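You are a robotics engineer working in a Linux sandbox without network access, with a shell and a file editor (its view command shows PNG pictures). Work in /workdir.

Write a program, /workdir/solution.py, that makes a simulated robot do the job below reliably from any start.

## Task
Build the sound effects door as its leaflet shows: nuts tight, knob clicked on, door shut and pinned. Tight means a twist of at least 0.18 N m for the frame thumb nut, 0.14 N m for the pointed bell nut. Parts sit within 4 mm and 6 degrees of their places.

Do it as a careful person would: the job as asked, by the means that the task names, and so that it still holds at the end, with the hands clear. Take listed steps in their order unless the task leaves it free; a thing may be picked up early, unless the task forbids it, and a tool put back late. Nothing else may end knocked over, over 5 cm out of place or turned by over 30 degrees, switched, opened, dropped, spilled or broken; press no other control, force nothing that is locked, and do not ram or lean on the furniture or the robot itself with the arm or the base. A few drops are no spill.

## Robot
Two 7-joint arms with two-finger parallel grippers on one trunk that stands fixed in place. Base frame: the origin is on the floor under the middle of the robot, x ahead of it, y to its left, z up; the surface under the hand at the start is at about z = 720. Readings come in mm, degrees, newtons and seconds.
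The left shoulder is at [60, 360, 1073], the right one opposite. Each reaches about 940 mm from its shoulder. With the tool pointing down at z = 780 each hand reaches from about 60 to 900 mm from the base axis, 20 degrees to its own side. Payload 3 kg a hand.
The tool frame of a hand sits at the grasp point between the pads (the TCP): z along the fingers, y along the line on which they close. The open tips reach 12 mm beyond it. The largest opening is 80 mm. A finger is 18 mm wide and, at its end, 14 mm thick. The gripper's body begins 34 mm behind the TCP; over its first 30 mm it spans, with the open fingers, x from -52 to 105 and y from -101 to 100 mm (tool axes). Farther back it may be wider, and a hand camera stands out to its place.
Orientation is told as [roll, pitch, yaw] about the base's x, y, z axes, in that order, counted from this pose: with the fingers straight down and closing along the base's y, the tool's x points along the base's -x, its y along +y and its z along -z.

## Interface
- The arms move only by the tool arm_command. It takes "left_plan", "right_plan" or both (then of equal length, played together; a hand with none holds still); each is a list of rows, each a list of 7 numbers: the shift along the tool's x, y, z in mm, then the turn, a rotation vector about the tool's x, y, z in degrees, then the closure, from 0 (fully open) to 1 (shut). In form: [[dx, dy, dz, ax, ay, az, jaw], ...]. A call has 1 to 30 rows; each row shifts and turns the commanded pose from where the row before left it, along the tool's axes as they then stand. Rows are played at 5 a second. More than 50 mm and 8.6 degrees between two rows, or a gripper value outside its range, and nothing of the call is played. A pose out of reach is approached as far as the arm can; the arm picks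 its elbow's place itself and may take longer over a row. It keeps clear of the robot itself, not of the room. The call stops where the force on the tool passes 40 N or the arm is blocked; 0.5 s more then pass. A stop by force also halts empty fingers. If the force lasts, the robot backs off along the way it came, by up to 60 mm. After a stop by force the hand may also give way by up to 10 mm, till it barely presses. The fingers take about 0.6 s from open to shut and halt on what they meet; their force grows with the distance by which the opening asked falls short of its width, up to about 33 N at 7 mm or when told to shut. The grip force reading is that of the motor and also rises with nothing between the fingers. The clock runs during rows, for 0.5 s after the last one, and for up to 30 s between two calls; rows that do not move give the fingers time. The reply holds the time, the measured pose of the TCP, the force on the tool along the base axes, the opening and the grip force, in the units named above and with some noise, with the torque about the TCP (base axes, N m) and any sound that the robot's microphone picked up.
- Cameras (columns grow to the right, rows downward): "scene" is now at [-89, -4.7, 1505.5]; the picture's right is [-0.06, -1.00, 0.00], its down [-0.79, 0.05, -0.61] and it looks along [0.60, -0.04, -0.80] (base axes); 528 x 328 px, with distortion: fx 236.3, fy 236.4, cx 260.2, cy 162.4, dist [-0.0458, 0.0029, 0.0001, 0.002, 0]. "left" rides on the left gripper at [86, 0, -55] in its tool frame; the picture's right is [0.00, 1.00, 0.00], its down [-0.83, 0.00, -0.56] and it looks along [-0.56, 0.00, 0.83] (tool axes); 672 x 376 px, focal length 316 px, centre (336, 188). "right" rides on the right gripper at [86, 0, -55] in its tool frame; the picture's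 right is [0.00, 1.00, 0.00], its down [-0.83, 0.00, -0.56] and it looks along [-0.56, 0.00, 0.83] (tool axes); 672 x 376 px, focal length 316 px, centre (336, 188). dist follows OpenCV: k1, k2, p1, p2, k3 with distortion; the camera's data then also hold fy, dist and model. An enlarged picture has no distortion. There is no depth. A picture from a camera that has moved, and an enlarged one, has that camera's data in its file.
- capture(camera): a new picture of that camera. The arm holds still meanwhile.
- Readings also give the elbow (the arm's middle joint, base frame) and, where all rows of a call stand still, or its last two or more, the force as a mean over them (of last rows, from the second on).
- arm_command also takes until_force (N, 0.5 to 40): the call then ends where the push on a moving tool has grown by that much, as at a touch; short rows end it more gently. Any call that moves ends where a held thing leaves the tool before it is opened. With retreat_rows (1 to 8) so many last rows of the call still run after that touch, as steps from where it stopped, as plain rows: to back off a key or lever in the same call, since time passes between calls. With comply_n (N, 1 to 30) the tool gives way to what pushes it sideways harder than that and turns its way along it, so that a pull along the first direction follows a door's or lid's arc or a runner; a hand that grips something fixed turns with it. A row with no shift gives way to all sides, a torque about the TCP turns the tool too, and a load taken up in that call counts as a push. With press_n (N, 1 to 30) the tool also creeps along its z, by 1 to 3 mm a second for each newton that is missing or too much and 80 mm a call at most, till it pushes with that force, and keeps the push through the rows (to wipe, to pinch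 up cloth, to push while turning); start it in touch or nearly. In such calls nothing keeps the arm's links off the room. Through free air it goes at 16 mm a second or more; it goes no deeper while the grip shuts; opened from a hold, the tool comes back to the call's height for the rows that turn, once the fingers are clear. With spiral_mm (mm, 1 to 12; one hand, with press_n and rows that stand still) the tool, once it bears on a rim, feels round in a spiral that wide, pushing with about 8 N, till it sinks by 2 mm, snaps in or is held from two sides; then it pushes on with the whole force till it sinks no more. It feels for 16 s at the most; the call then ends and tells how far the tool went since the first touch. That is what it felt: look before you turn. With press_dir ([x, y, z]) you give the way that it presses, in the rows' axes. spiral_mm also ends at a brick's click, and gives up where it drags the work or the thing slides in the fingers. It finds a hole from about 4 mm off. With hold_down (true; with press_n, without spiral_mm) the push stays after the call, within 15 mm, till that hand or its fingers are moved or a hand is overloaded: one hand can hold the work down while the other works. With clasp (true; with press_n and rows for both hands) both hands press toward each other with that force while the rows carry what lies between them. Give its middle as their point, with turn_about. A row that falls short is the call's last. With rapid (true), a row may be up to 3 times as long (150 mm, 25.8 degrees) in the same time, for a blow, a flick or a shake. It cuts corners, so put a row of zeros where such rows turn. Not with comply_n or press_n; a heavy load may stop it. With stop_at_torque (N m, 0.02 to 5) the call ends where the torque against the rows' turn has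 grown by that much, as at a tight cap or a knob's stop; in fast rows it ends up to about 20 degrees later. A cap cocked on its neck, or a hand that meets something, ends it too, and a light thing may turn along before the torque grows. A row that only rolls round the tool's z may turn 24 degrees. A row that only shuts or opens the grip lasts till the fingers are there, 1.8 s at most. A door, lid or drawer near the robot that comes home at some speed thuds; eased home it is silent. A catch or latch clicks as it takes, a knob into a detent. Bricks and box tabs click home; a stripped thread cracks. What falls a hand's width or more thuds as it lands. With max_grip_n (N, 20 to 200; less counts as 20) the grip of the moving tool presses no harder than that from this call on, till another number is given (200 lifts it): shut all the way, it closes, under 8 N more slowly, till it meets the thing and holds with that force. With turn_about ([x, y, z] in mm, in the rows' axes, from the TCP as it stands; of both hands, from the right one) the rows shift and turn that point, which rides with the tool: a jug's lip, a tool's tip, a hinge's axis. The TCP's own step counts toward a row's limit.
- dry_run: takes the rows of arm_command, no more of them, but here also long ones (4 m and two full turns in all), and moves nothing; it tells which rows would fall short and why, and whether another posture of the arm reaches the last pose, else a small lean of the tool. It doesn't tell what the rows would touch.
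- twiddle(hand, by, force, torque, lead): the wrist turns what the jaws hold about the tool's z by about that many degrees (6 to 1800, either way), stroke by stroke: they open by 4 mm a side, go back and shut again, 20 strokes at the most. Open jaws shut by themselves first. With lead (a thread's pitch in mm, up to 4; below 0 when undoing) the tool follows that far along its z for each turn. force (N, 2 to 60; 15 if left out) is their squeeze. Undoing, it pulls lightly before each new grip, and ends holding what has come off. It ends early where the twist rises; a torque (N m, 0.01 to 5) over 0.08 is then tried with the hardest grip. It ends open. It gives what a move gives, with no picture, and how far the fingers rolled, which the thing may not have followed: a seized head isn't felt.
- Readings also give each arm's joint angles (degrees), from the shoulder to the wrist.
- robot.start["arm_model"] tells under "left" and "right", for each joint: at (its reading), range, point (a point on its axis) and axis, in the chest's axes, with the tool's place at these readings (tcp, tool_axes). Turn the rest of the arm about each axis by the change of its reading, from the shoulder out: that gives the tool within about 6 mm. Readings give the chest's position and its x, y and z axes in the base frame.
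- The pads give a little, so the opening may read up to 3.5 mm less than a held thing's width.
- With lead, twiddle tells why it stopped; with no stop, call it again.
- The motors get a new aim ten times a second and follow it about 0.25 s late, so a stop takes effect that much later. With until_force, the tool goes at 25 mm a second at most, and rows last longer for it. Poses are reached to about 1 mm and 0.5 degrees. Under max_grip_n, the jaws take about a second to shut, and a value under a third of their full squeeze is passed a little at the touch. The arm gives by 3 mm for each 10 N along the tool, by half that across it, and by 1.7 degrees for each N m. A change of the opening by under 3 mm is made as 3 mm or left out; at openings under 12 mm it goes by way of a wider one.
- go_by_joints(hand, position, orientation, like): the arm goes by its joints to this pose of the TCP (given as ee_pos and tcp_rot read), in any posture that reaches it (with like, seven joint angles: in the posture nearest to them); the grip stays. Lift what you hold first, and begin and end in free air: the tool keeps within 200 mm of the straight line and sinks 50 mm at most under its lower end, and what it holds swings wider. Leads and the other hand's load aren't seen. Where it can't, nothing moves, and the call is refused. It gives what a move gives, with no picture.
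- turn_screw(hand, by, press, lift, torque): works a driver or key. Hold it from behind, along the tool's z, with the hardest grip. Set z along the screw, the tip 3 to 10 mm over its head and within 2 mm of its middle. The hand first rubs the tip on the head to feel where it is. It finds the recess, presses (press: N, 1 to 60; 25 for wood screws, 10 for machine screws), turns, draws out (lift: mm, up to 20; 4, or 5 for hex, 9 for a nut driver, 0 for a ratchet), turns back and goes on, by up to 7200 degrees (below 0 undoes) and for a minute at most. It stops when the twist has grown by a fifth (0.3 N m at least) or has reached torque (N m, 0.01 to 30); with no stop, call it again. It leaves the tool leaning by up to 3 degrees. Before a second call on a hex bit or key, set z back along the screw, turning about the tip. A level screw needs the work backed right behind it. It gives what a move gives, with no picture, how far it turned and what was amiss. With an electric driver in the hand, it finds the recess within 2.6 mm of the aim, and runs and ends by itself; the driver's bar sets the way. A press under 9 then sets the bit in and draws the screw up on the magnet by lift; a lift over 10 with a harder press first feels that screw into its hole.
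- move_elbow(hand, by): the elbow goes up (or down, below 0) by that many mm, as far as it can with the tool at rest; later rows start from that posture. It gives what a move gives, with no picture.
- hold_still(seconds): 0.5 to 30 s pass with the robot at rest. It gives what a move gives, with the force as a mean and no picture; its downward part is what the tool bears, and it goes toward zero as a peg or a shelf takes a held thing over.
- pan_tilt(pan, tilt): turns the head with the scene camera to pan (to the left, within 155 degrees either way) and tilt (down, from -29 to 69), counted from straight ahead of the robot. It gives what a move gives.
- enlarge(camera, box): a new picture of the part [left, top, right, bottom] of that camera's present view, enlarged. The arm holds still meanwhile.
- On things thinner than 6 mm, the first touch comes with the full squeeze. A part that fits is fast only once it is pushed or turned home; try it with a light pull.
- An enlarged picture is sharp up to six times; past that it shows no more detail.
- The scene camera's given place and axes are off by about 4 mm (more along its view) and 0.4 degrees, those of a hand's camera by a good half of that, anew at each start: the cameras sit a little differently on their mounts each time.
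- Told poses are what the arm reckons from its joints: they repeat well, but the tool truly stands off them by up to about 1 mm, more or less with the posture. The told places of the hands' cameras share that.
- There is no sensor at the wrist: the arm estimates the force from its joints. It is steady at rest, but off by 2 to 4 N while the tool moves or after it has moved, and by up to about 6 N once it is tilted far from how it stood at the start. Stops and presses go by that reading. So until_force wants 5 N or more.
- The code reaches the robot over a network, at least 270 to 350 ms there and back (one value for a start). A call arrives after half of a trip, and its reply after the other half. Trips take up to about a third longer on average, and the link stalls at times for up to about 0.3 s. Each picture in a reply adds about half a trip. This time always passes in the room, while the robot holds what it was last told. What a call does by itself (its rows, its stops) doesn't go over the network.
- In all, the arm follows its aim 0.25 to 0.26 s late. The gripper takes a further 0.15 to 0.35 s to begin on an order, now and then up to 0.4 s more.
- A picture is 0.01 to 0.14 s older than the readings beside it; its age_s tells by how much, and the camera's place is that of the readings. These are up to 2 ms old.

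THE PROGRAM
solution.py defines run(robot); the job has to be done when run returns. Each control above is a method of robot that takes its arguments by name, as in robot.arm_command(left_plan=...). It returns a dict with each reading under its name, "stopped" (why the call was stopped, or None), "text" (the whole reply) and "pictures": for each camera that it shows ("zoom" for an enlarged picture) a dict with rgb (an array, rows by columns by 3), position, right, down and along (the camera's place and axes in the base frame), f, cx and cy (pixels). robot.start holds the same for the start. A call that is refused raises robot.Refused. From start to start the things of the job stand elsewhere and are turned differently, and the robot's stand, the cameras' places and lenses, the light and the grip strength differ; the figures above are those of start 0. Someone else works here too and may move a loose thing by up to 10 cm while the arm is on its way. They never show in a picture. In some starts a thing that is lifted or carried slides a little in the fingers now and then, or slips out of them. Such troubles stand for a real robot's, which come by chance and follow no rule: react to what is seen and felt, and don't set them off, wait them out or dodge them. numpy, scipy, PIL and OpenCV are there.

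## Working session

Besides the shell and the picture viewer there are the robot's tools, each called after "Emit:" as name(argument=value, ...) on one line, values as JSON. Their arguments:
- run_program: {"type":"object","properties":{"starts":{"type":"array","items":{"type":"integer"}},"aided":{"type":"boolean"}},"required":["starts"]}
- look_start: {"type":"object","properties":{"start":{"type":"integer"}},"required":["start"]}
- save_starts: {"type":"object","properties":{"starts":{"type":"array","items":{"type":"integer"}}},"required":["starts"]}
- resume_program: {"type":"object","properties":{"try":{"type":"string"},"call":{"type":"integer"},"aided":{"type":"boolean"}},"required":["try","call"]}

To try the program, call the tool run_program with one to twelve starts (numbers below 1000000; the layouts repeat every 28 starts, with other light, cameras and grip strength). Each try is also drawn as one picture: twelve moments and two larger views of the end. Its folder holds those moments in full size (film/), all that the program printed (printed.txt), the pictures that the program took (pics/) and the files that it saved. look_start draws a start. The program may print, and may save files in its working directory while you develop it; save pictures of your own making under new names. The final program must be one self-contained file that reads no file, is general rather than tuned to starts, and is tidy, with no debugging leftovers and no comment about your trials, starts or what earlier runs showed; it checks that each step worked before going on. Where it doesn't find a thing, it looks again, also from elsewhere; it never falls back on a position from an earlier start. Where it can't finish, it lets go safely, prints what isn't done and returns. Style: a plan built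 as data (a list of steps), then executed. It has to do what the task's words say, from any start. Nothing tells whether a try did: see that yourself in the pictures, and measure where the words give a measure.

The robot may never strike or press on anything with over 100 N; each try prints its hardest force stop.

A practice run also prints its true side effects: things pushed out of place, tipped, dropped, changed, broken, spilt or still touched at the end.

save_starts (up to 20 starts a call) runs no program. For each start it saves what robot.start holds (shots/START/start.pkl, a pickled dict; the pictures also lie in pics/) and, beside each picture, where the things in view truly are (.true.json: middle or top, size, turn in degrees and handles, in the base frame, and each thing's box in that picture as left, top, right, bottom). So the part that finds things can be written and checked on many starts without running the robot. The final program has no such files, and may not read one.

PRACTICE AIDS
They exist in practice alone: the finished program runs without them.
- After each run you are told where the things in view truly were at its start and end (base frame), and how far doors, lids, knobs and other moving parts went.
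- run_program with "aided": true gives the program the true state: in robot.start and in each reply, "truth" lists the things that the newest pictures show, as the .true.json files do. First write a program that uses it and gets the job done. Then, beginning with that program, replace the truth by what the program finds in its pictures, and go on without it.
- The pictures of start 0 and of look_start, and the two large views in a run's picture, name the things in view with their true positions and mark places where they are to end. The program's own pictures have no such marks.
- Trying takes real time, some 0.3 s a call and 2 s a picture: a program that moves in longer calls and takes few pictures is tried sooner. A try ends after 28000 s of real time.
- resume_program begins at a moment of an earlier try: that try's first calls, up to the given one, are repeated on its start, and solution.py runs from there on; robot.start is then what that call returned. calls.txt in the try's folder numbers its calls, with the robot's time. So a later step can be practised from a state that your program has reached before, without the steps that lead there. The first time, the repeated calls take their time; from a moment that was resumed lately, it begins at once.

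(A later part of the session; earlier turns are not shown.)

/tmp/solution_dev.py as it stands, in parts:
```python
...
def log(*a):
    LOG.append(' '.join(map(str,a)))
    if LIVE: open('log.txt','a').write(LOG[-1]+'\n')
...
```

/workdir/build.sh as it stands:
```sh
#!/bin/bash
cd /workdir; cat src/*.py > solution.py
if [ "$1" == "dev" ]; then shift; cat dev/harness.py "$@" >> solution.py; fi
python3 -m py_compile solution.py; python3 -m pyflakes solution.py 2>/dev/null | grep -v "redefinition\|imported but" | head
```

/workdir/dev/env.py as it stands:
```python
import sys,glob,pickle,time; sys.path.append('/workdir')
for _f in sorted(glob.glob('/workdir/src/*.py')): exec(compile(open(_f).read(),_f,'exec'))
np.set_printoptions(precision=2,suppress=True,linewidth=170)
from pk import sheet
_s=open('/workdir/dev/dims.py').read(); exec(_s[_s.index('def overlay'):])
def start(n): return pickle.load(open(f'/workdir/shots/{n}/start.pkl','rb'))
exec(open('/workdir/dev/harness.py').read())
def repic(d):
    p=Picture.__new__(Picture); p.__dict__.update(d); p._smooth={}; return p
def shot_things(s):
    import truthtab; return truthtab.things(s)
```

View /workdir/runs/040_start164/film.png

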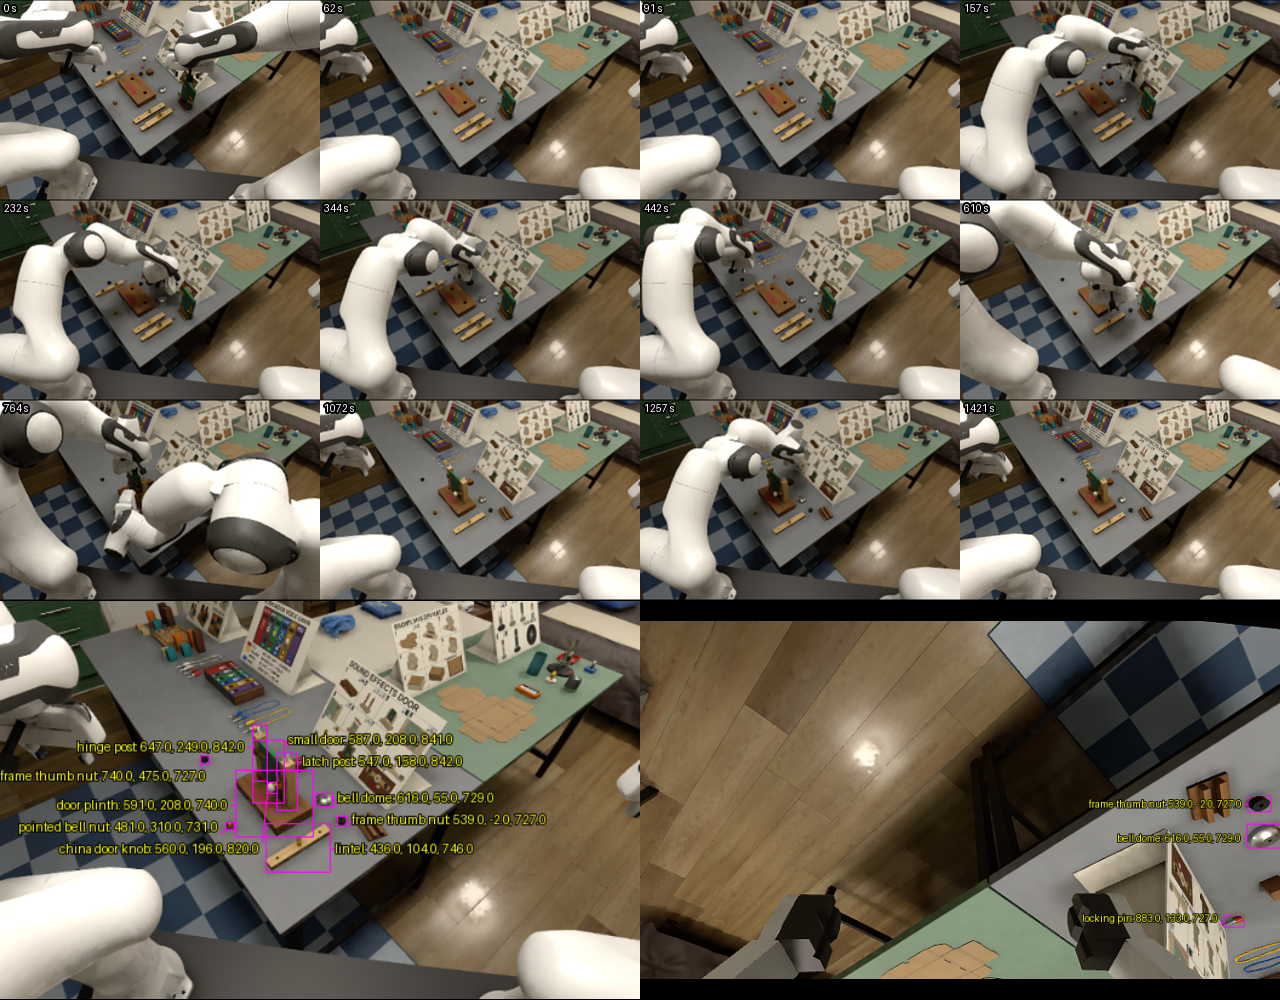

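```bash
cd /workdir; ./build.sh; cat src/75_choice*
```

```text
# ---------------------------------------------------------------- choosing hands, grips and viewpoints

STAND_OFF, LIFT, HOVER, SWEEP = 75.0, 55.0, 9.0, 80.0
HAND_OVER_COST, FAIR_VIEW, GOOD_ENOUGH = 1.0, 2.4, 3.0


@dataclass(eq=False)
class Stand:
    """An arm with a grip at a part, whose axes are counted anew by a symmetry."""
    arm: Arm
    grip: Grip
    symmetry: np.ndarray = None
    postures: np.ndarray = None
    cost: float = 0.0
    backing: np.ndarray = None      # the other arm's postures if it has to take the push


@dataclass
class Way:
    """The stands in which a part is held in turn, and the meetings at which it changes hands."""
    stands: list
    meetings: list
    cost: float


def stands(cell, part, grips, path, backings=None):
    """For each arm and grip the best stand on a path of tool poses, a function of the tool's pose in the part."""
    helpers = {arm: backings(arm.other) if backings else [(None, 0)] for arm in cell.arms}
    found = []
    for offset in (0, 10, 20) if part.kind in ROUND else (0,):
        cases = list(itertools.product(grips, part.symmetries @ turn(Z, offset)))
        paths = np.array([path(symmetry @ grip.tool) for grip, symmetry in cases])
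        for arm, backing, extra in [(arm, *helper) for arm in cell.arms for helper in helpers[arm]]:
            helper = arm.other.berth(backing) if backings else arm.other.solids(arm.other.parked, loaded=False)
            postures, costs = arm.rate(cell.room(helper, without=[part]), paths, [grip.opening for grip, _ in cases])
            found += [Stand(arm, *cases[i], postures[i], costs[i] + cases[i][0].cost / 2 + extra, backing)
                      for i in np.flatnonzero(np.isfinite(costs))]
        if cheapest(found) < 1:
            break
    return list({(stand.arm, stand.grip): stand for stand in sorted(found, key=lambda stand: -stand.cost)}.values())


def cheapest(found):
    return min((stand.cost for stand in found), default=np.inf)


def picks(cell, part, pose, grips=None):
    return stands(cell, part, grips or grips_for(part.kind),
                  lambda tool: [pose @ tool @ shift(0, 0, -STAND_OFF), pose @ tool, shift(0, 0, LIFT) @ pose @ tool])


def placings(cell, step):
    part, seat = cell[step.part], step.seat(cell)
    lead_in, home = step.standing_off(cell) @ seat @ shift(0, 0, step.depth + HOVER), seat @ shift(0, 0, step.drop)
    grips = [grip for grip in grips_for(part.kind)
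             if grip.fits and grip.tilt < step.tilt + 1 and abs(grip.tool[2, 1]) < 0.5]
    backings = functools.partial(fingertip_backings, cell, seat @ shift(0, 0, -step.backed)) if step.backed else None
    return stands(cell, part, grips, lambda tool: [lead_in @ tool, home @ tool, home @ tool @ shift(0, 0, -STAND_OFF)],
                  backings)


def fingertip_backings(cell, point, arm):
    """A few pairs of postures, standing off and close, in which shut fingertips take a push along a pose's -z."""
    tips, push = shut_fingers(), -point[:3, 2]
    paths, costs = [], []
    for aside, down, roll in itertools.product(range(-60, 61, 12), range(0, 61, 12), range(0, 360, 20)):
        along = -apply(turn(Z, aside), push) * np.cos(np.radians(down)) - Z * np.sin(np.radians(down))
        turned = align(Z, along) @ turn(Z, roll)
        depths = apply(turned, tips) @ push
        nearest = apply(turned, tips[depths < depths.min() + 0.5].mean(axis=0))
        if angle_between(along, -push) < 62 and abs(turned[2, 1]) < 0.6:
            paths.append([shift(point[:3, 3] + away * push - nearest) @ turned for away in (40, 10)])
            costs.append(angle_between(along, -push) / 150)
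    postures, rated = arm.rate(cell.room(), np.array(paths), 0)
    return [(postures[i], rated[i] + costs[i]) for i in np.argsort(rated + costs)[:7:3] if np.isfinite(rated[i])]


def swings(cell, ajar):
    """The stands in which a hand can take the door by its top and swing it shut from this angle."""
    door, arc = cell["door"], [door_seat(cell, angle) for angle in np.linspace(ajar, NEARLY_SHUT, int(ajar / 5) + 2)]
    if cell.room(without=cell.built()).clearance(carry(np.array(arc), door.shape.solids), 5).min() < 5:
        return []
    with supposing(cell):
        cell["knob"].pose = None
        return stands(cell, door, SWING_HOLDS, lambda tool: [arc[0] @ tool @ shift(0, 0, -STAND_OFF)]
                      + [pose @ tool for pose in arc] + [arc[-1] @ tool @ shift(0, 0, -STAND_OFF)])


def meeting(cell, part, giver, taker):
    """Postures in which one stand can hand a part to another, or None."""
    spin = partners(part.kind, giver.grip)[taker.grip]
    tools = {giver.arm: giver.grip.tool, taker.arm: spin @ taker.grip.tool}
    middle = np.mean([tool[:3, 3] for tool in tools.values()], axis=0)
    turns = Rotation.random(1500, random_state=0).as_matrix()
    inward = {arm: unit([0.4, -np.sign(arm.shoulder[1]), -0.8]) for arm in tools}
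    awkward = sum(angle_between(turns @ tool[:3, 2], inward[arm]) ** 2 for arm, tool in tools.items())
    turned = np.array([frame(rotation) @ shift(-middle) for rotation in turns[np.argsort(awkward)[:40]]])
    room = cell.room(without=[part])
    places = np.array([(x, y, z) for z in (890, 970, 1070) for x in (430, 520) for y in (0, 130, -130)])
    for place in places[np.argsort(cell.table.margin(places) < 70, kind="stable")]:
        poses = shift(place) @ turned
        poses = poses[room.clearance(carry(poses, part.shape.solids), 40) >= 40]
        if not len(poses):
            continue
        rated = [arm.rate(room, np.stack([poses @ tool @ shift(0, 0, -STAND_OFF), poses @ tool], axis=1), 60)
                 for arm, tool in tools.items()]
        costs = rated[0][1] + rated[1][1]
        for i in np.argsort(costs)[:4]:
            if costs[i] < 1.5 and arms_apart(giver.arm, rated[0][0][i], rated[1][0][i]):
                return rated[0][0][i], rated[1][0][i], spin
    return None


def arms_apart(arm, postures, others):
    """Whether each arm's links keep well clear of the whole other arm."""
    for one, own, theirs in ((arm, postures, others), (arm.other, others, postures)):
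        room = Room(skin(every(one.solids(own, loaded=False)), 25.0))
        if room.clearance(one.other.link_solids(theirs), 40).min() < 40:
            return False
    return True


def best_way(cell, part, starts, ends):
    """The cheapest way from one of the starts to one of the ends, with up to two changes of hands."""
    ways = [Way([start, end], [], start.cost + end.cost) for start in starts for end in ends
            if start.arm is end.arm and start.grip is end.grip]
    best = min(ways, key=lambda way: way.cost, default=Way([], [], np.inf))
    chains = []
    for start, end in itertools.product(starts, ends):
        cost = start.cost + end.cost + HAND_OVER_COST
        if cost < best.cost and start.arm is not end.arm and end.grip in partners(part.kind, start.grip):
            chains.append(Way([start, end], [], cost))
        if cost + HAND_OVER_COST < best.cost and start.arm is end.arm:
            between = [grip for grip in partners(part.kind, start.grip) if grip in partners(part.kind, end.grip)]
            chains += [Way([start, Stand(start.arm.other, grip), end], [], cost + HAND_OVER_COST + grip.cost)
                       for grip in between if end.grip in partners(part.kind, grip)]
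    for way in sorted(chains, key=lambda way: way.cost)[:5]:
        way.meetings = [meeting(cell, part, *pair) for pair in zip(way.stands, way.stands[1:])]
        if all(way.meetings):
            return way
    return best


def first_stands(cell, part):
    arm = cell.holder(part)
    return [Stand(arm, arm.grip)] if arm else picks(cell, part, part.pose)


def way_to_fit(cell, step):
    part = cell[step.part]
    return best_way(cell, part, first_stands(cell, part), placings(cell, step))


@contextlib.contextmanager
def supposing(cell):
    """Whatever is supposed of the things meanwhile is forgotten afterwards."""
    kept = [(thing, thing.pose, thing.rest, thing.fitted_by) for thing in cell.things.values()]
    try:
        yield
    finally:
        for thing, *state in kept:
            thing.pose, thing.rest, thing.fitted_by = state


@contextlib.contextmanager
def foreseeing(cell, step):
    """The table as it will be when this step's turn has come."""
    with supposing(cell):
        for earlier in PLAN[len(cell.done):PLAN.index(step)]:
            cell.move(cell[earlier.part], earlier.seat(cell))
            cell[earlier.part].fitted_by = earlier
        yield


def choose_ajar(cell):
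    """Sets how far the door is to stand open while two hands squeeze the knob on."""
    costs = {}
    for cell.ajar in (NEARLY_SHUT, 30, 55, 80, 105):
        costs[cell.ajar] = 0
        for step in [step for step in PLAN if step.part in ("door", "knob")][:2 if cell.ajar == NEARLY_SHUT else 3]:
            with foreseeing(cell, step):
                found = placings(cell, step) if step.drive else swings(cell, cell.ajar)
            costs[cell.ajar] += cheapest(found)
        if costs[cell.ajar] < GOOD_ENOUGH:
            break
    cell.ajar = min(costs, key=costs.get)


def free_spots(cell, part, rest):
    """Spots of the bare table on which a part could rest so, the roomiest and handiest first."""
    yaws = [0] if part.kind in ROUND and abs(rest[2, 2]) > 0.9 else range(0, 360, 30)
    spots = np.array([on_table(x, y, yaw) for x in range(340, 810, 25) for y in range(-550, 551, 25) for yaw in yaws])
    points = apply_each(spots @ rest, part.skin[::max(1, len(part.skin) // 40)])
    others = np.vstack([thing.points()[::3] for thing in cell.known() if thing is not part] + [cell.table.clutter])
    room = cKDTree(others[:, :2]).query(points[..., :2], distance_upper_bound=70)[0].min(axis=1)
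    to_plinth = np.linalg.norm(spots[:, :2, 3] - cell["plinth"].pose[:2, 3], axis=1)
    costs = (np.maximum(70 - room, 0) / 30 + np.maximum(230 - to_plinth, 0) / 60
             + np.hypot(spots[:, 0, 3] - 480, spots[:, 1, 3] / 2) / 150)
    margins = cell.table.margin(points).min(axis=1)
    costs += np.maximum(110 - margins, 0) / 50 + np.random.default_rng(0).uniform(0, 0.6, len(costs))
    usable = np.flatnonzero((room > (22 if part.kind in ROUND else 14)) & (margins > 40))
    return spots[usable[np.argsort(costs[usable])]]


def better_spots(cell, part):
    """Spots and rests for a part: lying as usual, or else as it has fallen."""
    usual = RESTS[part.kind][0]
    yield from ((spot, usual) for spot in free_spots(cell, part, usual)[:24])
    for rest in RESTS[part.kind][1:]:
        if abs(rest[2, 2] - part.rest[2, 2]) < 0.2:
            yield from ((spot, rest) for spot in free_spots(cell, part, rest)[:8])


def way_to_better_spot(cell, step, cost_as_it_lies=np.inf):
    """A way to a spot from which the part can be fitted better when its turn has come, that spot and the rest on it."""
    part = cell[step.part]
    starts = first_stands(cell, part)
    with foreseeing(cell, step):
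        ends = placings(cell, step)
    best, least = None, 2 * cost_as_it_lies
    for spot, rest in better_spots(cell, part):
        if least <= cheapest(starts) + 2 * cheapest(ends) + 1.5:
            break
        with foreseeing(cell, step):
            later = best_way(cell, part, picks(cell, part, spot @ rest), ends).cost
        if 2 * later < least:
            way = best_way(cell, part, starts, picks(cell, part, spot @ rest))
            if way.cost + 2 * later < least:
                best, least = (way, spot, rest), way.cost + 2 * later
    return best


def sweep_paths(cell, part, room, outward):
    """Paths of shut fingertips that come down behind a part and push it over free ground, with their costs."""
    points, middle = part.points(), part.middle()
    low, high = points[:, 2].min(), points[:, 2].max() + 4
    leans = itertools.product((5, 25, 40, 55), (0, 25, -25, 50, -50), (0, 90, 180, 270))
    turns = [turn(Z, outward + aside) @ turn(Y, -tilt) @ TOOL_DOWN @ turn(Z, roll) for tilt, aside, roll in leans]
    tools = np.array([shift(*middle[:2], low + 4 - apply(turned, shut_fingers())[:, 2].min()) @ turned
                      for turned in turns])
    tools = tools[TABLE_Z + height_over_table(carry(tools, PALM_SOLIDS)) > min(high, low + 12)]
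    hand = skin(single(hand_solids(np.eye(4)[None], 0)), 4.0)
    for push in (heading(side) for side in CHANCE.uniform(0, 30) + np.arange(0, 360, 30)):
        slides = np.array([shift(length * push + 3 * Z) @ part.pose for length in np.linspace(0, SWEEP, 8)[1:]])
        goal, moves = middle + SWEEP * push, (LIFT * Z, 0 * Z, SWEEP * push, (SWEEP - 8) * push + LIFT * Z)
        if room.clearance(carry(slides, part.shape.solids), 3, False).min() < 2 or cell.table.margin(goal) < 60:
            continue
        cost = np.hypot(goal[0] - 480, goal[1] / 2) / 40 - min(room.tree.query(goal)[0], 120) / 30
        for tool, touching in zip(tools, apply_each(tools, hand)):
            touching, across = touching[touching[:, 2] < high], np.cross(Z, push)
            ahead = points[np.abs((points - middle) @ across) < np.abs((touching - middle) @ across).max() + 5]
            behind = shift(((ahead @ push).min() - (touching @ push).max() - 6) * push) @ tool
            yield [shift(move) @ behind for move in moves], cost + np.linalg.norm(behind[:2, 3] - middle[:2]) / 50


def best_sweep(cell, part):
    """The arm that can best push a part to where it may be gripped, and its postures; or None."""
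    cases = []
    for arm in cell.arms:
        room = cell.room(arm.other.berth(arm.other.parked), without=[part])
        found = list(sweep_paths(cell, part, room, azimuth(part.middle() - arm.shoulder)))
        if found:
            postures, rated = arm.rate(room, np.array([path for path, _ in found]), 0)
            rated += [cost for _, cost in found]
            cases += [(-rated[i], arm, postures[i]) for i in np.flatnonzero(np.isfinite(rated))]
    return best_first(cases)[0][1:] if cases else None


def aim(target, side, elevation, distance):
    """The pose of a camera that looks at a target from a side."""
    along = -heading(side) * np.cos(np.radians(elevation)) - Z * np.sin(np.radians(elevation))
    right = heading(side + 90)
    return frame(np.array([right, np.cross(along, right), along]).T, target - distance * along)


def viewpoint(cell, arm, eyes, costs, keep_off):
    """The best posture that the arm can get to for one of the camera poses, turned any way about its view; its cost."""
    order = np.argsort(costs)
    order = order[np.isfinite(np.take(costs, order))]
    room, rolls = cell.room(keep_off), [turn(Z, roll) @ inv(LENS) for roll in range(0, 360, 45)]
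    best, least, blocked = None, np.inf, 0
    for first in range(0, len(order), 12):
        if costs[order[first]] + 0.4 > least or blocked > 6:
            break
        batch = np.repeat(order[first:first + 12], len(rolls))
        tools = np.array([eyes[i] @ rolls[k % len(rolls)] for k, i in enumerate(batch)])
        roomy = np.flatnonzero(room.clearance(hand_solids(tools, 80), 35) >= 35)
        if len(roomy):
            postures, rated = arm.rate(room, tools[roomy, None], 80)
            rated += np.take(costs, batch[roomy]) + np.abs(postures[:, 0] - arm.joints).max(axis=1) / 400
            for i in np.argsort(rated)[:3]:
                if rated[i] < least:
                    if arm.route(arm.parked, postures[i, 0], room, [0.8]) is None:
                        blocked += 1
                    else:
                        best, least = postures[i, 0], rated[i]
    return best, least


def watch_posts(cell, step, stand):
    """Postures from which the other hand sees a hovering part, so that two sides are seen in all, and their cost."""
    worker, part, groups = stand.arm, cell[step.part], []
    with supposing(cell):
        hovering = part.pose = step.seat(cell) @ shift(0, 0, step.depth + HOVER) @ stand.symmetry
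        for mark in apply(hovering, step.marks):
            for points in (part.points(), np.vstack([thing.points() for thing in cell.built()])):
                distances = np.linalg.norm(points - mark, axis=1)
                groups.append(CHANCE.choice(points[distances < distances.min() + 25], 80))
        solids = [solid for thing in cell.known() for solid in thing.solids()]
    tool, points = hovering @ stand.grip.tool, np.vstack(groups)
    solids += single(hand_solids(tool[None], stand.grip.width) + worker.link_solids(stand.postures[1]))
    carried = carry(worker.tool(stand.postures[:2]) @ inv(stand.grip.tool), part.shape.solids)
    keep_off = worker.berth(stand.postures) + carried
    middle = points.mean(axis=0)

    def shown(eye):
        local = apply(inv(eye), points)
        in_view = np.all(np.abs(local[:, :2]) < HAND_VIEW * local[:, 2:], axis=1)
        seen = in_view & ~hidden(points, eye[:3, 3], solids, -0.8)
        return seen.reshape(len(groups), -1).mean(axis=1).min()

    eyes = [aim(middle, side, elevation, distance) for side in CHANCE.uniform(0, 20) + np.arange(0, 360, 20)
            for elevation in (12, 25, 40, 55) for distance in (230, 320)]
    costs = np.array([4 * max(0.45 - share, 0) if share > 0.08 else np.inf for share in map(shown, eyes)])
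    costs += [np.linalg.norm(eye[:3, 3] - middle) / 300 for eye in eyes]
    sights, postures, total = [tool @ LENS] if shown(tool @ LENS) > 0.15 else [], [], []
    while len(sights) < 2:
        alike = [sum(2 * (unit(middle - sight[:3, 3]) @ eye[:3, 2]) ** 4 for sight in sights) for eye in eyes]
        posture, cost = viewpoint(cell, worker.other, eyes, costs + alike, keep_off)
        if posture is None:
            return [], np.inf
        postures.append(posture)
        total.append(cost)
        sights.append(worker.other.tool(posture) @ LENS)
    return postures, max(total)


def watched_way(cell, step):
    """The best way to fit a part for which the other hand can watch, and that hand's postures."""
    part = cell[step.part]
    starts, ends, best, least = first_stands(cell, part), placings(cell, step), (None, None), np.inf
    for _ in range(5):
        way = best_way(cell, part, starts, ends)
        if way.cost + FAIR_VIEW >= least:
            break
        end = way.stands[-1]
        posts, cost = watch_posts(cell, step, end)
        if way.cost + cost < least:
            best, least = (way, posts), way.cost + cost
        ends.remove(end)
        for other in ends:
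            other.cost += np.clip(cost - FAIR_VIEW, 0, 2) / 2 * (other.arm is end.arm)
    return best
```

```bash
cd /workdir; cat src/77_survey*; sed -n 135,204p src/30_parts*
```

```text
# ---------------------------------------------------------------- finding the kit

LARGE = ("plinth", "door", "hinge post", "latch post", "lintel")
SMALL = ("first nut", "second nut", "bell nut", "pin", "dome", "knob")
FAINT, LIKELY, CONFIRMED, SURE = 0.3, 0.5, 0.62, 0.8
LEAN = 8
SCENE_ERROR, MOUNT_ERROR = (4, 4, 5, 0.4, 0.4, 0.4), (3, 3, 5, 0.3, 0.3, 0.3)


def sightings(cell, search, thing, rests, middle, radius, lean=0):
    others = [other for other in cell.known() if other not in cell.companions(thing) and not cell.holder(other)]
    return search.find(thing, rests, middle, radius, others, cell.table, lean)


def relocate(cell, thing, pose, rest):
    cell.move(thing, pose)
    thing.rest = rest
    if rest is None:
        thing.rest_as_it_is()
    elif thing.kind == "door" and np.allclose(rest, LAID_OUT["door"]):
        cell["door rest"].pose = thing.spot()


def hand_view(cell, point, distance, elevation, unlike=()):
    """A picture of a point by an empty hand, or None; unlike some others, if it can be, in its side and its camera."""
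    sides = itertools.product(range(0, 360, 30), (elevation, elevation - 15, elevation - 30))
    eyes = [aim(point, side, lowered, distance) for side, lowered in sides]
    solids = [solid for thing in cell.known() for solid in thing.solids()]
    sights = [(point + 35 * unit(eye[:3, 3] - point))[None] for eye in eyes]
    costs = [1 + eye[2, 2] + 3 * hidden(sight, eye[:3, 3], solids)[0] + CHANCE.uniform(0, 0.2)
             + sum(3 * (eye[:3, 2] @ picture.eye[:3, 2]) ** 4 for picture in unlike)
             for eye, sight in zip(eyes, sights)]
    cases = []
    for arm in (arm for arm in cell.arms if not arm.load):
        posture, cost = viewpoint(cell, arm, eyes, costs, arm.other.berth(arm.other.waiting()))
        if posture is not None:
            cases.append((-cost - 0.4 * any(picture.camera == arm.side for picture in unlike), arm, posture))
    if not cases:
        return None
    _, arm, posture = best_first(cases)[0]
    arm.other.park()
    arm.set_opening(80)
    arm.travel(posture)
    return arm.capture()


def views(cell, near):
    """Pictures in which to search, each with a circle: first round a place, then farther and from elsewhere."""
    overview = cell.overview()
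    yield overview, near, 220
    yield hand_view(cell, near, 400, 85), near, 300
    yield overview, near, 800
    for aside in (40, -40):
        yield cell.overview(aside), 700 * heading(cell.pan + aside), 500
    places = ground(near, 620, 280)
    for place in sorted(places[cell.table.margin(places) > 0], key=lambda place: np.linalg.norm(place - near)):
        yield hand_view(cell, place, 420, 70), place, 300


def confirm(cell, thing, pose):
    """The score, pose and rest from a close look or two at a thing that seems to be about there, as it is laid out."""
    middle, rest, pictures, found = apply(pose, thing.centre), LAID_OUT[thing.kind], [], [NOT_FOUND]
    while len(pictures) < 2 and found[0][0] < SURE:
        with supposing(cell):
            relocate(cell, thing, pose, rest)
            pictures.append(hand_view(cell, middle, 190 + thing.size / 2, 65, pictures))
        if pictures[-1] is None:
            break
        search = Search(pictures[-1], cell.table)
        found = best_first(found + sightings(cell, search, thing, [rest], middle, 25 + thing.size / 5))
    return found[0]


def fallen_rests(thing):
    """The ways in which a part may lie on the table or on the plinth, or stand in its holder."""
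    raised = [shift(0, 0, PLINTH_HEIGHT) @ rest for rest in RESTS[thing.kind]]
    return RESTS[thing.kind] + raised + ([LAID_OUT["door"]] if thing.kind == "door" else [])


def weigh(cell, thing, pose, rest, pictures, searches):
    """The score, pose and rest that a guess comes to in several pictures; with no rest it is free in all ways."""
    others = [other for other in cell.known() if not (rest is LAID_OUT["door"] and other.kind == "door rest")]
    solids = [solid for other in others for solid in other.solids()]
    with supposing(cell):
        thing.pose, thing.rest = pose if rest is not None else climb(thing, pose, searches, solids), rest
        chains, (share,) = cell.attempt(pictures, [thing], WIDE if rest is not None else (2.5, 1.2, 0.8))
    pose = chain_pose(chains[thing])
    paint = np.mean([search.paint_scores(thing, pose[None], solids) for search in searches])
    sunken = apply(pose, thing.skin)[:, 2].min() < TABLE_Z - 3
    if sunken or overlaps(thing, pose, [other for other in others if other.firm], 3):
        return 0.0, pose, rest
    return share * min(1.0, 0.25 + paint) * (1 if rest is not None else 0.92), pose, rest


def examine(cell, thing, pose):
    """The score, pose and rest from two close looks at a thing that seems to be about there, however it lies."""
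    pictures, searches, guesses = [], [], []
    for _ in range(2):
        with supposing(cell):
            thing.pose, middle = pose, apply(pose, thing.centre)
            picture = hand_view(cell, middle, 190 + thing.size / 2, 65, [search.picture for search in searches])
        if picture is None:
            break
        searches.append(Search(picture, cell.table))
        found = sightings(cell, searches[-1], thing, fallen_rests(thing), middle, 45 + thing.size / 5, LEAN)
        guesses += [case for case in distinct(found, thing) if case[0] > FAINT][:8]
        if not guesses:
            return NOT_FOUND
        pose = best_first(guesses)[0][1]
        pictures += [picture] + (cell.enlarge(picture, apply(pose, thing.centre), 80) if thing.kind in ROUND else [])
    cases = [weigh(cell, thing, pose, rest, pictures, searches) for _, pose, rest in guesses]
    if all(score < SURE for score, _, _ in cases):
        cases += [weigh(cell, thing, pose, None, pictures, searches) for _, pose, _ in guesses]
    return max(cases, key=lambda case: case[0] * np.sqrt(detail(thing, case[1], pictures)), default=NOT_FOUND)


def detail(thing, pose, pictures):
    """How many edges a thing would show. More are better proof: an overturned nut shows all of an upright one's."""
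    count = 0
    for eye in (picture.eye[:3, 3] for picture in pictures):
        points, _, weights = thing.shape.contour(apply(inv(pose), eye))
        count += weights[~hidden(apply(pose, points), eye, thing.shape.placed(pose))].sum()
    return count


def distinct(sighted, thing):
    """The sightings that are not much like a better one."""
    kept = []
    for case in sighted[:-1]:
        points = apply(case[1], [thing.centre, thing.centre + 30 * Z])
        if not any(rest is case[2] and np.abs(apply(pose, [thing.centre, thing.centre + 30 * Z]) - points).max() < 6
                   for _, pose, rest in kept):
            kept.append(case)
    return kept


def locate(cell, thing, near, fallen):
    """Finds a thing that is not where it was thought to be, beginning near a place.

    The longer nothing better is found, the weaker a sighting will do.
    """
    rests, lean, least, check = (fallen_rests(thing), LEAN, FAINT, examine) if fallen else (
        [LAID_OUT[thing.kind]], 0, LIKELY, confirm)
    tried, best = [np.full(3, np.inf)], NOT_FOUND
    for count, (picture, middle, radius) in enumerate(views(cell, near * (1, 1, 0) + TABLE_Z * Z)):
        found = sightings(cell, Search(picture, cell.table), thing, rests, middle, radius, lean) if picture else []
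        enough, most = max(0.76 - 0.03 * count, LIKELY + 0.05), len(tried) + 2
        for pose in (pose for score, pose, _ in found if score > least):
            place = apply(pose, thing.centre)
            if best[0] < enough and len(tried) < most and np.linalg.norm(tried - place, axis=1).min() > 30:
                tried.append(place)
                best = best_first([best, check(cell, thing, pose)])[0]
        if best[0] >= enough:
            relocate(cell, thing, *best[1:])
            return cell.table.clear_round(thing.points())
    raise Trouble(f"the {thing.name} is not found")


def follow_moves(cell, search):
    """Follows the loose things that the head now sees in another place than before."""
    for thing in cell.loose():
        if thing.name in LARGE[1:] + SMALL + ("pin block",):
            found = sightings(cell, search, thing, [thing.rest], thing.middle(), 130)
            unmoved = [score for score, pose, _ in found[:-1]
                       if np.linalg.norm(apply(pose, thing.centre) - thing.middle()) < 8]
            if found[0][0] > max(unmoved + [CONFIRMED]) + 0.12:
                relocate(cell, thing, *found[0][1:])


def look_again(cell):
    """Lets the head find the frame and the loose things that have moved, and returns its search."""
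    overview, plinth = cell.overview(), cell["plinth"]
    if cell.measure([overview], cell.built(), needed=[plinth]):
        locate(cell, plinth, plinth.middle(), fallen=False)
        overview = cell.overview()
    search = Search(overview, cell.table)
    follow_moves(cell, search)
    return search


def mount_from_fingers(pictures):
    """The share of the open fingers' edges that the best fit finds, and how the camera sits according to it."""
    guesses, cases = itertools.product(range(-6, 7, 2), range(-6, 7, 2), range(-12, 13, 3)), []
    for guess in sorted(guesses, key=lambda guess: np.linalg.norm(np.divide(guess, MOUNT_ERROR[:3]))):
        mount = Unknown(np.eye(4), MOUNT_ERROR, shift(guess))
        views = [(picture, [LENS, mount], [], []) for picture in pictures]
        cases.append((fit(views, [(open_fingers(), [np.eye(4)])], reaches=(2.5, 1.2, 0.7))[0], mount))
        if cases[-1][0] > 0.96:
            break
    return best_first(cases)[0]


def calibrate(cell, arm):
    """Finds how a hand's camera sits on its mount, from the hand's fingers and two views of the plinth."""
    plinth, pictures = cell["plinth"], []
    arm.other.park()
    arm.set_opening(80)
    for _ in range(2):
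        eyes = [aim(plinth.pose[:3, 3], side, 60, 260) for side in range(0, 360, 30)]
        costs = [sum(8 * max(eye[:2, 2] @ earlier.eye[:2, 2], 0) for earlier in pictures) + CHANCE.uniform(0, 0.5)
                 for eye in eyes]
        posture, _ = viewpoint(cell, arm, eyes, costs, arm.other.berth())
        if posture is None:
            raise Trouble(f"the {arm.side} hand cannot see the plinth")
        arm.travel(posture)
        pictures.append(arm.capture())
    fingers = [closer for side in (46, -46) for closer in cell.enlarge(pictures[-1], apply(arm.pose, (0, side, 3)), 30)]
    finger_share, mount = mount_from_fingers(fingers)
    item = plinth.shape, cell.chain(plinth, {}, arm.side)
    shots = [(picture, [picture.stance, Unknown(np.eye(4), np.divide(STANCE_ERROR, 2)), LENS]) for picture in pictures]
    plinth_share, = fit([(picture, eye + [mount.pose], picture.blockers, []) for picture, eye in shots], [item],
                        reaches=(8, 4, 2))
    if finger_share < SURE or plinth_share < CONFIRMED:
        raise Trouble(f"the {arm.side} camera's view does not agree with its place")
    of_plinth = [(picture, eye + [mount], picture.blockers, [item]) for picture, eye in shots]
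    of_fingers = [(picture, [LENS, mount], [], [(open_fingers(), [np.eye(4)])]) for picture in fingers]
    fit(of_plinth + of_fingers, [], reaches=(2, 1.2, 0.7))
    arm.lens, plinth.pose = LENS @ mount.pose, chain_pose(item[1])


def trim_scene_camera(cell, picture, plinth_spread):
    """Finds how the scene camera sits on its mount, and measures the things on the table anew."""
    things, error = cell.loose(), Unknown(np.eye(4), SCENE_ERROR, picture.lens)
    spreads = [plinth_spread if thing is cell["plinth"] else 12 for thing in things]
    chains = [[Unknown(thing.spot(), (spread, spread, 0.3, 0.1, 0.1, spread / 4)), thing.rest]
              for thing, spread in zip(things, spreads)]
    items = [(thing.shape, chain) for thing, chain in zip(things, chains)]
    fit([(picture, [picture.stance, error], picture.blockers, [])], items, reaches=(8, 4, 2, 1.2))
    for thing, chain in zip(things, chains):
        thing.pose = chain_pose(chain)
    cell.scene_lens = picture.lens = error.pose
    picture.eye = picture.stance @ picture.lens


def survey(cell):
    """Finds everything that the head sees, and returns the parts that a hand should look at."""
    search = Search(cell.overview())
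    cell.table, doubtful = Table(search), []
    for thing in cell.known():
        thing.lose()
    for name in LARGE + ("leaflet", "pin block") + SMALL:
        thing, plinth = cell[name], cell["plinth"].pose
        middle = search.middle if plinth is None else plinth[:3, 3]
        score, thing.pose, _ = sightings(cell, search, thing, [thing.rest], middle, 480)[0]
        if name in SMALL or name in LARGE and score < SURE:
            doubtful.append(thing)
        if score < LIKELY - 0.05:
            thing.pose = None
        elif name in LARGE:
            trim_scene_camera(cell, search.picture, 12)
        if name == "lintel" and cell["door"].pose is not None:
            cell["door rest"].pose = cell["door"].spot()
    return doubtful


def make_sure_of(cell, thing):
    """Looks closely at a thing that the head has seen, and searches for it if it is not there."""
    score, thing.pose, _ = NOT_FOUND if thing.pose is None else confirm(cell, thing, thing.pose)
    if score < CONFIRMED:
        thing.pose = None
        locate(cell, thing, 600 * heading(cell.pan), fallen=False)
    relocate(cell, thing, thing.pose, thing.rest)


def align_scene_camera(cell):
    """Makes the head see the plinth where the hands have measured it."""
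    picture, plinth = cell.overview(), cell["plinth"]
    score, seen, _ = sightings(cell, Search(picture, cell.table), plinth, [plinth.rest], plinth.middle(), 40)[0]
    if score < LIKELY:
        raise Trouble("the head does not see the plinth where the hands did")
    amend = shift((plinth.middle() - apply(seen, plinth.centre)) * (1, 1, 0))
    for thing in cell.loose():
        if thing is not plinth:
            thing.pose = amend @ thing.pose
    picture.lens = inv(picture.stance) @ amend @ picture.eye
    trim_scene_camera(cell, picture, 0.5)


def find_kit(cell):
    """Finds all parts, and how the three cameras sit."""
    doubtful, plinth = survey(cell), cell["plinth"]
    make_sure_of(cell, plinth)
    for arm in sorted(cell.arms, key=lambda arm: np.linalg.norm(arm.pose[:3, 3] - plinth.pose[:3, 3])):
        calibrate(cell, arm)
    align_scene_camera(cell)
    for thing in doubtful:
        if thing is not plinth:
            make_sure_of(cell, thing)
    cell.table.note_clutter(look_again(cell), [solid for thing in cell.known() for solid in thing.solids()])
        self.size, self.centre = np.ptp(self.skin, axis=0).max(), self.skin.mean(axis=0)
        spins = 12 if kind in ROUND else {"lintel": 2, "pin block": 4}.get(kind, 1)
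        self.symmetries = np.array([turn(Z, 360 * i / spins) for i in range(spins)])
        self.pose, self.rest = None, LAID_OUT[kind]
        self.last_seen = None
        self.fitted_by = None   # the step in which it was put in its place
        self.handy = False      # whether it lies where it can well be fitted from
        self.fast = False       # whether it has been clicked on or turned tight
        self.in_doubt = False   # whether it has to be set down and looked at anew
        self.faint = False      # whether it was once missed although it lay where it was thought to

    def body(self):
        """Some points within its painted body."""
        if self.kind == "leaflet":
            page = itertools.product(range(-200, 201, 40), [0], range(8, 190, 30))
            return apply(LEAFLET_PAGE, [(x, y, z) for x, y, z in page if x < 50 or z > 90])
        cores = [(at, np.maximum(half - 1.5, 0.1), is_round) for at, half, is_round in self.shape.solids if half[0] > 5]
        return np.random.default_rng(0).permutation(skin(cores, 3.0))[:60]

    def surround(self, rest):
        """Points round it at which the table shows as it rests on a spot."""
        if self.kind == "leaflet":
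            beside = [(x, 0, z) for x in (-222, 222) for z in range(20, 150, 30)]
            return apply(LEAFLET_PAGE, beside + [(x, 0, -12) for x in range(-200, 201, 30)])
        outward = np.array([heading(side) for side in range(0, 360, 15)])
        outline = apply(rest, self.skin) * (1, 1, 0)
        rim = outline[np.argmax(outline @ outward.T, axis=0)] + 8 * outward
        lengths = np.r_[0, np.cumsum(np.linalg.norm(np.roll(rim, -1, axis=0) - rim, axis=1))]
        evenly = np.linspace(0, lengths[-1], 25)[:-1]
        return np.transpose([np.interp(evenly, lengths, [*axis, axis[0]]) for axis in rim.T])

    def lose(self):
        self.last_seen, self.pose, self.fitted_by = self.middle(), None, None
        self.handy = self.in_doubt = False

    def spot(self):
        """The spot of the table on which it rests."""
        ground = self.pose @ inv(self.rest)
        return on_table(*ground[:2, 3], azimuth(ground[:3, 0]))

    def rest_as_it_is(self):
        """Takes it to be loose, and to rest in its present pose on whatever is under it."""
        if self.kind in ROUND:
            self.pose = self.pose @ turn(Z, azimuth(self.pose[2]))
        self.fitted_by, self.rest = None, inv(on_table(*self.middle()[:2], 0)) @ self.pose

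    def spin(self, symmetry):
        """Counts its axes anew; it stays as it is."""
        self.pose, self.rest = self.pose @ symmetry, self.rest @ symmetry

    def yaws(self, rest, step):
        """The turns about the vertical that make a difference to it as it rests."""
        if abs(rest[2, 2]) < 0.99:
            return np.arange(0, 360, step)
        return np.arange(0, 360 / len(self.symmetries), 90 if self.kind in ROUND else step)

    @property
    def firm(self):
        """Whether it stays where it is when a part falls against it."""
        return self.kind not in RESTS or bool(self.fitted_by)

    def solids(self):
        return self.shape.placed(self.pose)

    def points(self):
        return apply(self.pose, self.skin)

    def middle(self):
        return apply(self.pose, self.centre)
```

```bash
cd /workdir; cat dev/lib.py; ls -d runs/*_start24 runs/*_start52 runs/*_start80 2>/dev/null; ls runs/*_start{24,52,80}/dev.pkl 2>/dev/null; python3 - <<'E'
import glob,re,collections
H=collections.defaultdict(list)
for f in sorted(glob.glob('/workdir/runs/03[1-6]_*/log.txt')):
    cur=None
    for l in open(f):
        m=re.match(r'== fit (.*) call',l)
        if m: cur=m.group(1)
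        m=re.match(r'  height (-?[\d.]+)',l)
        if m: H[cur].append((float(m.group(1)),f.split('/')[-2]))
for k,v in H.items():
    hs=sorted(v); print(k,len(v),[h for h,_ in hs[:2]],'median',hs[len(hs)//2][0],hs[-7:])
E
```

```text
exec(open('/workdir/dev/env.py').read())
class Fake:
    def __init__(s): s.start=start(0); s.n=0
def load(run):
    return pickle.load(open(sorted(glob.glob(f'/workdir/runs/{run}*'))[0]+'/dev.pkl','rb'))
def cell_at(S):
    f=Fake(); f.start={**f.start,**S['readings']}; c=Cell(f); set_state(c,S); return c
def pics_of(m):
    P=[unpack(d) for d in m['pictures']]
    for a in P:
        for b in P:
            if np.allclose(a.stance,b.stance): a.stance=b.stance
    return P
def draw(im,p,c,names,col):
    solids=[s for t in c.known() for s in t.solids()]+p.blockers
    for n in names:
        t=c[n]
        if t.pose is None: continue
        pts,_,w=t.shape.contour(apply(inv(t.pose),p.eye[:3,3])); pts=apply(t.pose,pts)
        pts=pts[~hidden(pts,p.eye[:3,3],solids)]
        for u,v in p.project(pts)[::2]:
            if 0<=u<im.shape[1]-1 and 0<=v<im.shape[0]-1: im[int(round(v)),int(round(u))]=col
def show(D,ids,out='v/a.png',cols=2,scale=1,only=None):
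    I={}
    for i in ids:
        m=D['meas'][i]; a,b=cell_at(m['state']),cell_at(m['after'])
        for k,d in enumerate(m['pictures']):
            if only and k not in only: continue
            p=unpack(d); im=p.rgb.copy(); draw(im,p,a,m['things'],(255,0,0)); draw(im,p,b,m['things'],(0,255,0)); I[f'm{i}.{k} {p.camera}']=dict(rgb=im)
    sheet(I,list(I),out,cols,True,scale)
def plot(c,extra=(),out='v/a.png',marks=()):
    sets=[(c.room().points[:-1],(0,0,0))]+[(skin(every(a.solids(j)),14),col) for a,j,col in extra]+list(marks)
    im=np.full((520,1200,3),255,np.uint8); k=.42
    if c.table and hasattr(c.table,'margins'): sets.append((c.table.grid[np.abs(c.table.margins-60)<3],(0,200,200)))
    for P,col in sets:
        for u,v in((330-k*P[:,1],510-k*P[:,0]),(700+k*P[:,0],510-k*(P[:,2]-600))):
            ok=(u>0)&(u<1199)&(v>0)&(v<519); im[v[ok].astype(int),u[ok].astype(int)]=col
    cv2.imwrite(out,im)
B,G,Rd=(255,0,0),(0,160,0),(0,0,255)
def refind(D,i):
    f=D['finds'][i]; c=cell_at(f['state']); p=unpack(f['pic']); p.lens=f['lens']; p.eye=p.stance@p.lens; S=Search(p,c.table)
    return c,S,f,sightings(c,S,c[f['thing']],f['rests'],f['middle'],f['radius'],f.get('lean',0))
runs/024_start52
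runs/029_start24
runs/034_start80
runs/029_start24/dev.pkl
hinge post 59 [-0.3, -0.2] median 0.3 [(0.6, '036_start156'), (0.6, '036_start163'), (0.7, '033_start94'), (0.8, '035_start144'), (0.9, '035_start151'), (9.2, '034_start70'), (9.3, '034_start80')]
latch post 58 [-0.2, -0.1] median 0.3 [(9.5, '033_start91'), (27.8, '034_start78'), (28.5, '033_start93'), (28.5, '035_start144'), (28.5, '035_start147'), (28.7, '036_start154'), (29.0, '036_start156')]
door 58 [-2.0, -0.3] median 0.1 [(0.4, '036_start159'), (0.4, '036_start161'), (0.5, '031_start15'), (0.5, '031_start25'), (0.5, '036_start163'), (0.6, '035_start145'), (0.8, '033_start97')]
knob 58 [1.1, 1.3] median 2.1 [(2.8, '033_start84'), (2.8, '036_start162'), (3.0, '035_start141'), (3.2, '031_start1'), (3.2, '036_start152'), (3.6, '033_start95'), (6.9, '033_start89')]
pin 57 [18.8, 18.9] median 19.7 [(20.3, '034_start123'), (20.3, '035_start148'), (20.3, '036_start157'), (20.4, '031_start25'), (20.4, '034_start121'), (20.4, '035_start146'), (20.8, '035_start142')]
lintel 57 [-3.4, -1.5] median 0.3 [(0.7, '035_start142'), (0.7, '035_start143'), (0.7, '036_start159'), (0.8, '034_start121'), (0.8, '034_start79'), (0.9, '034_start76'), (1.0, '035_start149')]
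first nut 56 [1.5, 5.5] median 6.2 [(6.8, '031_start19'), (6.8, '035_start147'), (6.8, '035_start149'), (6.9, '034_start73'), (6.9, '036_start162'), (7.2, '035_start144'), (7.3, '033_start86')]
second nut 54 [1.8, 1.9] median 6.3 [(6.8, '031_start25'), (6.8, '034_start70'), (6.8, '035_start147'), (6.9, '035_start151'), (7.2, '031_start21'), (7.2, '036_start161'), (8.5, '031_start12')]
dome 54 [-0.9, -0.7] median 0.1 [(0.3, '035_start148'), (0.3, '035_start150'), (0.4, '034_start123'), (0.4, '035_start143'), (0.4, '036_start153'), (0.4, '036_start161'), (0.5, '033_start93')]
bell nut 52 [5.2, 5.4] median 6.0 [(6.3, '034_start79'), (6.4, '033_start89'), (6.4, '035_start143'), (6.5, '032_start64'), (6.6, '031_start15'), (6.6, '031_start26'), (6.6, '033_start84')]
```

```bash
cd /workdir; for r in 034_start70 034_start80 033_start91 034_start78 033_start93 035_start144 035_start147 036_start154 036_start156; do echo "--- $r"; grep -h -B2 -A6 -E "^  height (9\.[0-9]|2[789]\.)" runs/$r/log.txt | grep -v "^  fetch\|^==" | cut -c1-170 | head -9; done
```

```text
--- 034_start70
  [175] m18 r6 hinge post* 0.94 
  [177] arm_command right F=[3.0, -2.0, 1.6] z=923.3 w=28.1 stopped=stopped in row 19 (right hand): the force on the tool changed by as much as was asked; the commanded p
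  height 9.2
  [178] arm_command right F=[1.2, -6.6, 19.6] z=923.2 w=28.1 stopped=
[179] Trouble with the step 'stand the hinge post in its socket': the hinge post does not go in.
  [181] m19 r1 hinge post* 0.76 [-2.3 0.0 2.7 -0.0 0.8 0.0] 
  [194] m20 s1 plinth 1.00 
--- 034_start80
  [258] arm_command left F=[2.8, 4.2, 1.0] z=946.0 w=28.0 stopped=
  [259] arm_command left F=[2.4, 5.1, -0.4] z=920.1 w=28.0 stopped=stopped in row 16 (left hand): the force on the tool changed by as much as was asked; the commanded pos
  height 9.3
  [260] arm_command left F=[2.8, 5.5, 6.2] z=911.1 w=28.0 stopped=
  [265] m29 l3 hinge post 0.95 
  seat error [0.1 -0.1 0.0 0.2 0.0 -0.4] [647.0, 250.0, 842.0] yaw -136.0 tilt 0
  [271] m30 l1 latch post 0.94 
--- 033_start91
  [181] m19 r5 latch post* 0.90 
  [183] arm_command right F=[-0.3, -1.0, -3.4] z=921.5 w=36.5 stopped=stopped in row 16 (right hand): the force on the tool changed by as much as was asked; the commanded
  height 9.5
  [190] m20 r4 latch post 0.92 
  seat error [0.0 -0.2 -0.0 -0.1 0.1 -0.7] [572.0, 52.0, 842.0] yaw -130.0 tilt 0
  [194] m21 r1 door 0.87 
  [199] m22 r1 door* 0.88 
--- 034_start78
  [240] m20 r5 latch post* 0.88 
  [242] arm_command right F=[-2.2, -1.7, 0.3] z=939.4 w=36.7 stopped=stopped in row 8 (right hand): the force on the tool changed by as much as was asked; the commanded p
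  height 27.8
  [243] arm_command right F=[-1.5, -1.7, 11.0] z=913.3 w=36.7 stopped=
  [244] arm_command right F=[-1.0, -0.9, 12.2] z=913.2 w=36.7 stopped=
  [250] m21 r4 latch post 0.92 
  seat error [0.1 -0.3 0.1 -0.1 0.1 -0.6] [597.0, 50.0, 842.0] yaw -128.0 tilt 0
--- 033_start93
  [142] m12 r5 latch post* 0.93 
  [144] arm_command right F=[0.1, -3.7, 2.6] z=938.5 w=36.7 stopped=stopped in row 7 (right hand): the force on the tool changed by as much as was asked; the commanded po
  height 28.5
  [145] arm_command right F=[-3.4, -2.6, 11.0] z=913.1 w=36.7 stopped=
  [146] arm_command right F=[-2.2, -2.4, 11.0] z=912.3 w=36.7 stopped=
  [152] m13 r4 latch post 0.95 [-0.1 -1.0 0.2 -0.1 0.1 -0.1] 
  seat error [0.0 0.0 0.2 -0.0 0.1 -0.1] [575.0, 55.0, 842.0] yaw -132.0 tilt 0
--- 035_start144
  [183] m16 l5 latch post* 0.88 
  [185] arm_command left F=[-0.7, -1.0, -0.5] z=940.0 w=36.5 stopped=stopped in row 8 (left hand): the force on the tool changed by as much as was asked; the commanded po
  height 28.5
  [187] arm_command left F=[-2.5, -0.2, 8.6] z=911.4 w=36.5 stopped=
  [192] m17 l3 latch post 0.91 
  seat error [0.0 -0.0 -0.4 -0.1 0.1 -0.6] [629.0, 134.0, 842.0] yaw -134.0 tilt 0
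  [197] m18 r1 door 0.77 
--- 035_start147
  [178] m19 r5 latch post* 0.86 
  [180] arm_command right F=[1.0, 1.9, 0.8] z=939.1 w=36.8 stopped=stopped in row 7 (right hand): the force on the tool changed by as much as was asked; the commanded pos
  height 28.5
  [181] arm_command right F=[-1.5, 1.5, 6.5] z=912.4 w=36.8 stopped=
  [182] arm_command right F=[0.9, 2.0, 7.0] z=911.5 w=36.8 stopped=
  [188] m20 r4 latch post 0.92 [0.1 1.0 -0.4 -0.0 -0.1 -0.9] 
  seat error [-0.2 -0.1 0.3 -0.1 -0.2 -1.0] [572.0, 52.0, 842.0] yaw -130.0 tilt 0
--- 036_start154
  [220] m27 r6 latch post* 0.89 
  [222] arm_command right F=[0.9, 2.5, 1.2] z=941.2 w=36.8 stopped=stopped in row 8 (right hand): the force on the tool changed by as much as was asked; the commanded pos
  height 28.7
  [223] arm_command right F=[1.0, -1.3, 5.3] z=915.0 w=36.8 stopped=
  [224] arm_command right F=[2.3, 0.8, 6.0] z=912.3 w=36.8 stopped=
  [230] m28 r4 latch post 0.89 
  seat error [0.1 0.1 -0.2 -0.1 0.1 0.1] [597.0, 87.0, 842.0] yaw -117.0 tilt 0
--- 036_start156
  [234] m25 l6 latch post* 0.84 
  [236] arm_command left F=[-1.4, 1.0, 1.4] z=943.5 w=36.8 stopped=stopped in row 7 (left hand): the force on the tool changed by as much as was asked; the commanded pose
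  height 29.0
  [237] arm_command left F=[-1.8, 0.0, 5.7] z=916.8 w=36.8 stopped=
  [238] arm_command left F=[-2.0, 1.2, 5.6] z=914.3 w=36.8 stopped=
  [244] m26 l4 latch post 0.96 
  seat error [0.2 0.0 0.0 -0.0 -0.2 -0.4] [717.0, 196.0, 842.0] yaw 41.0 tilt 0
```

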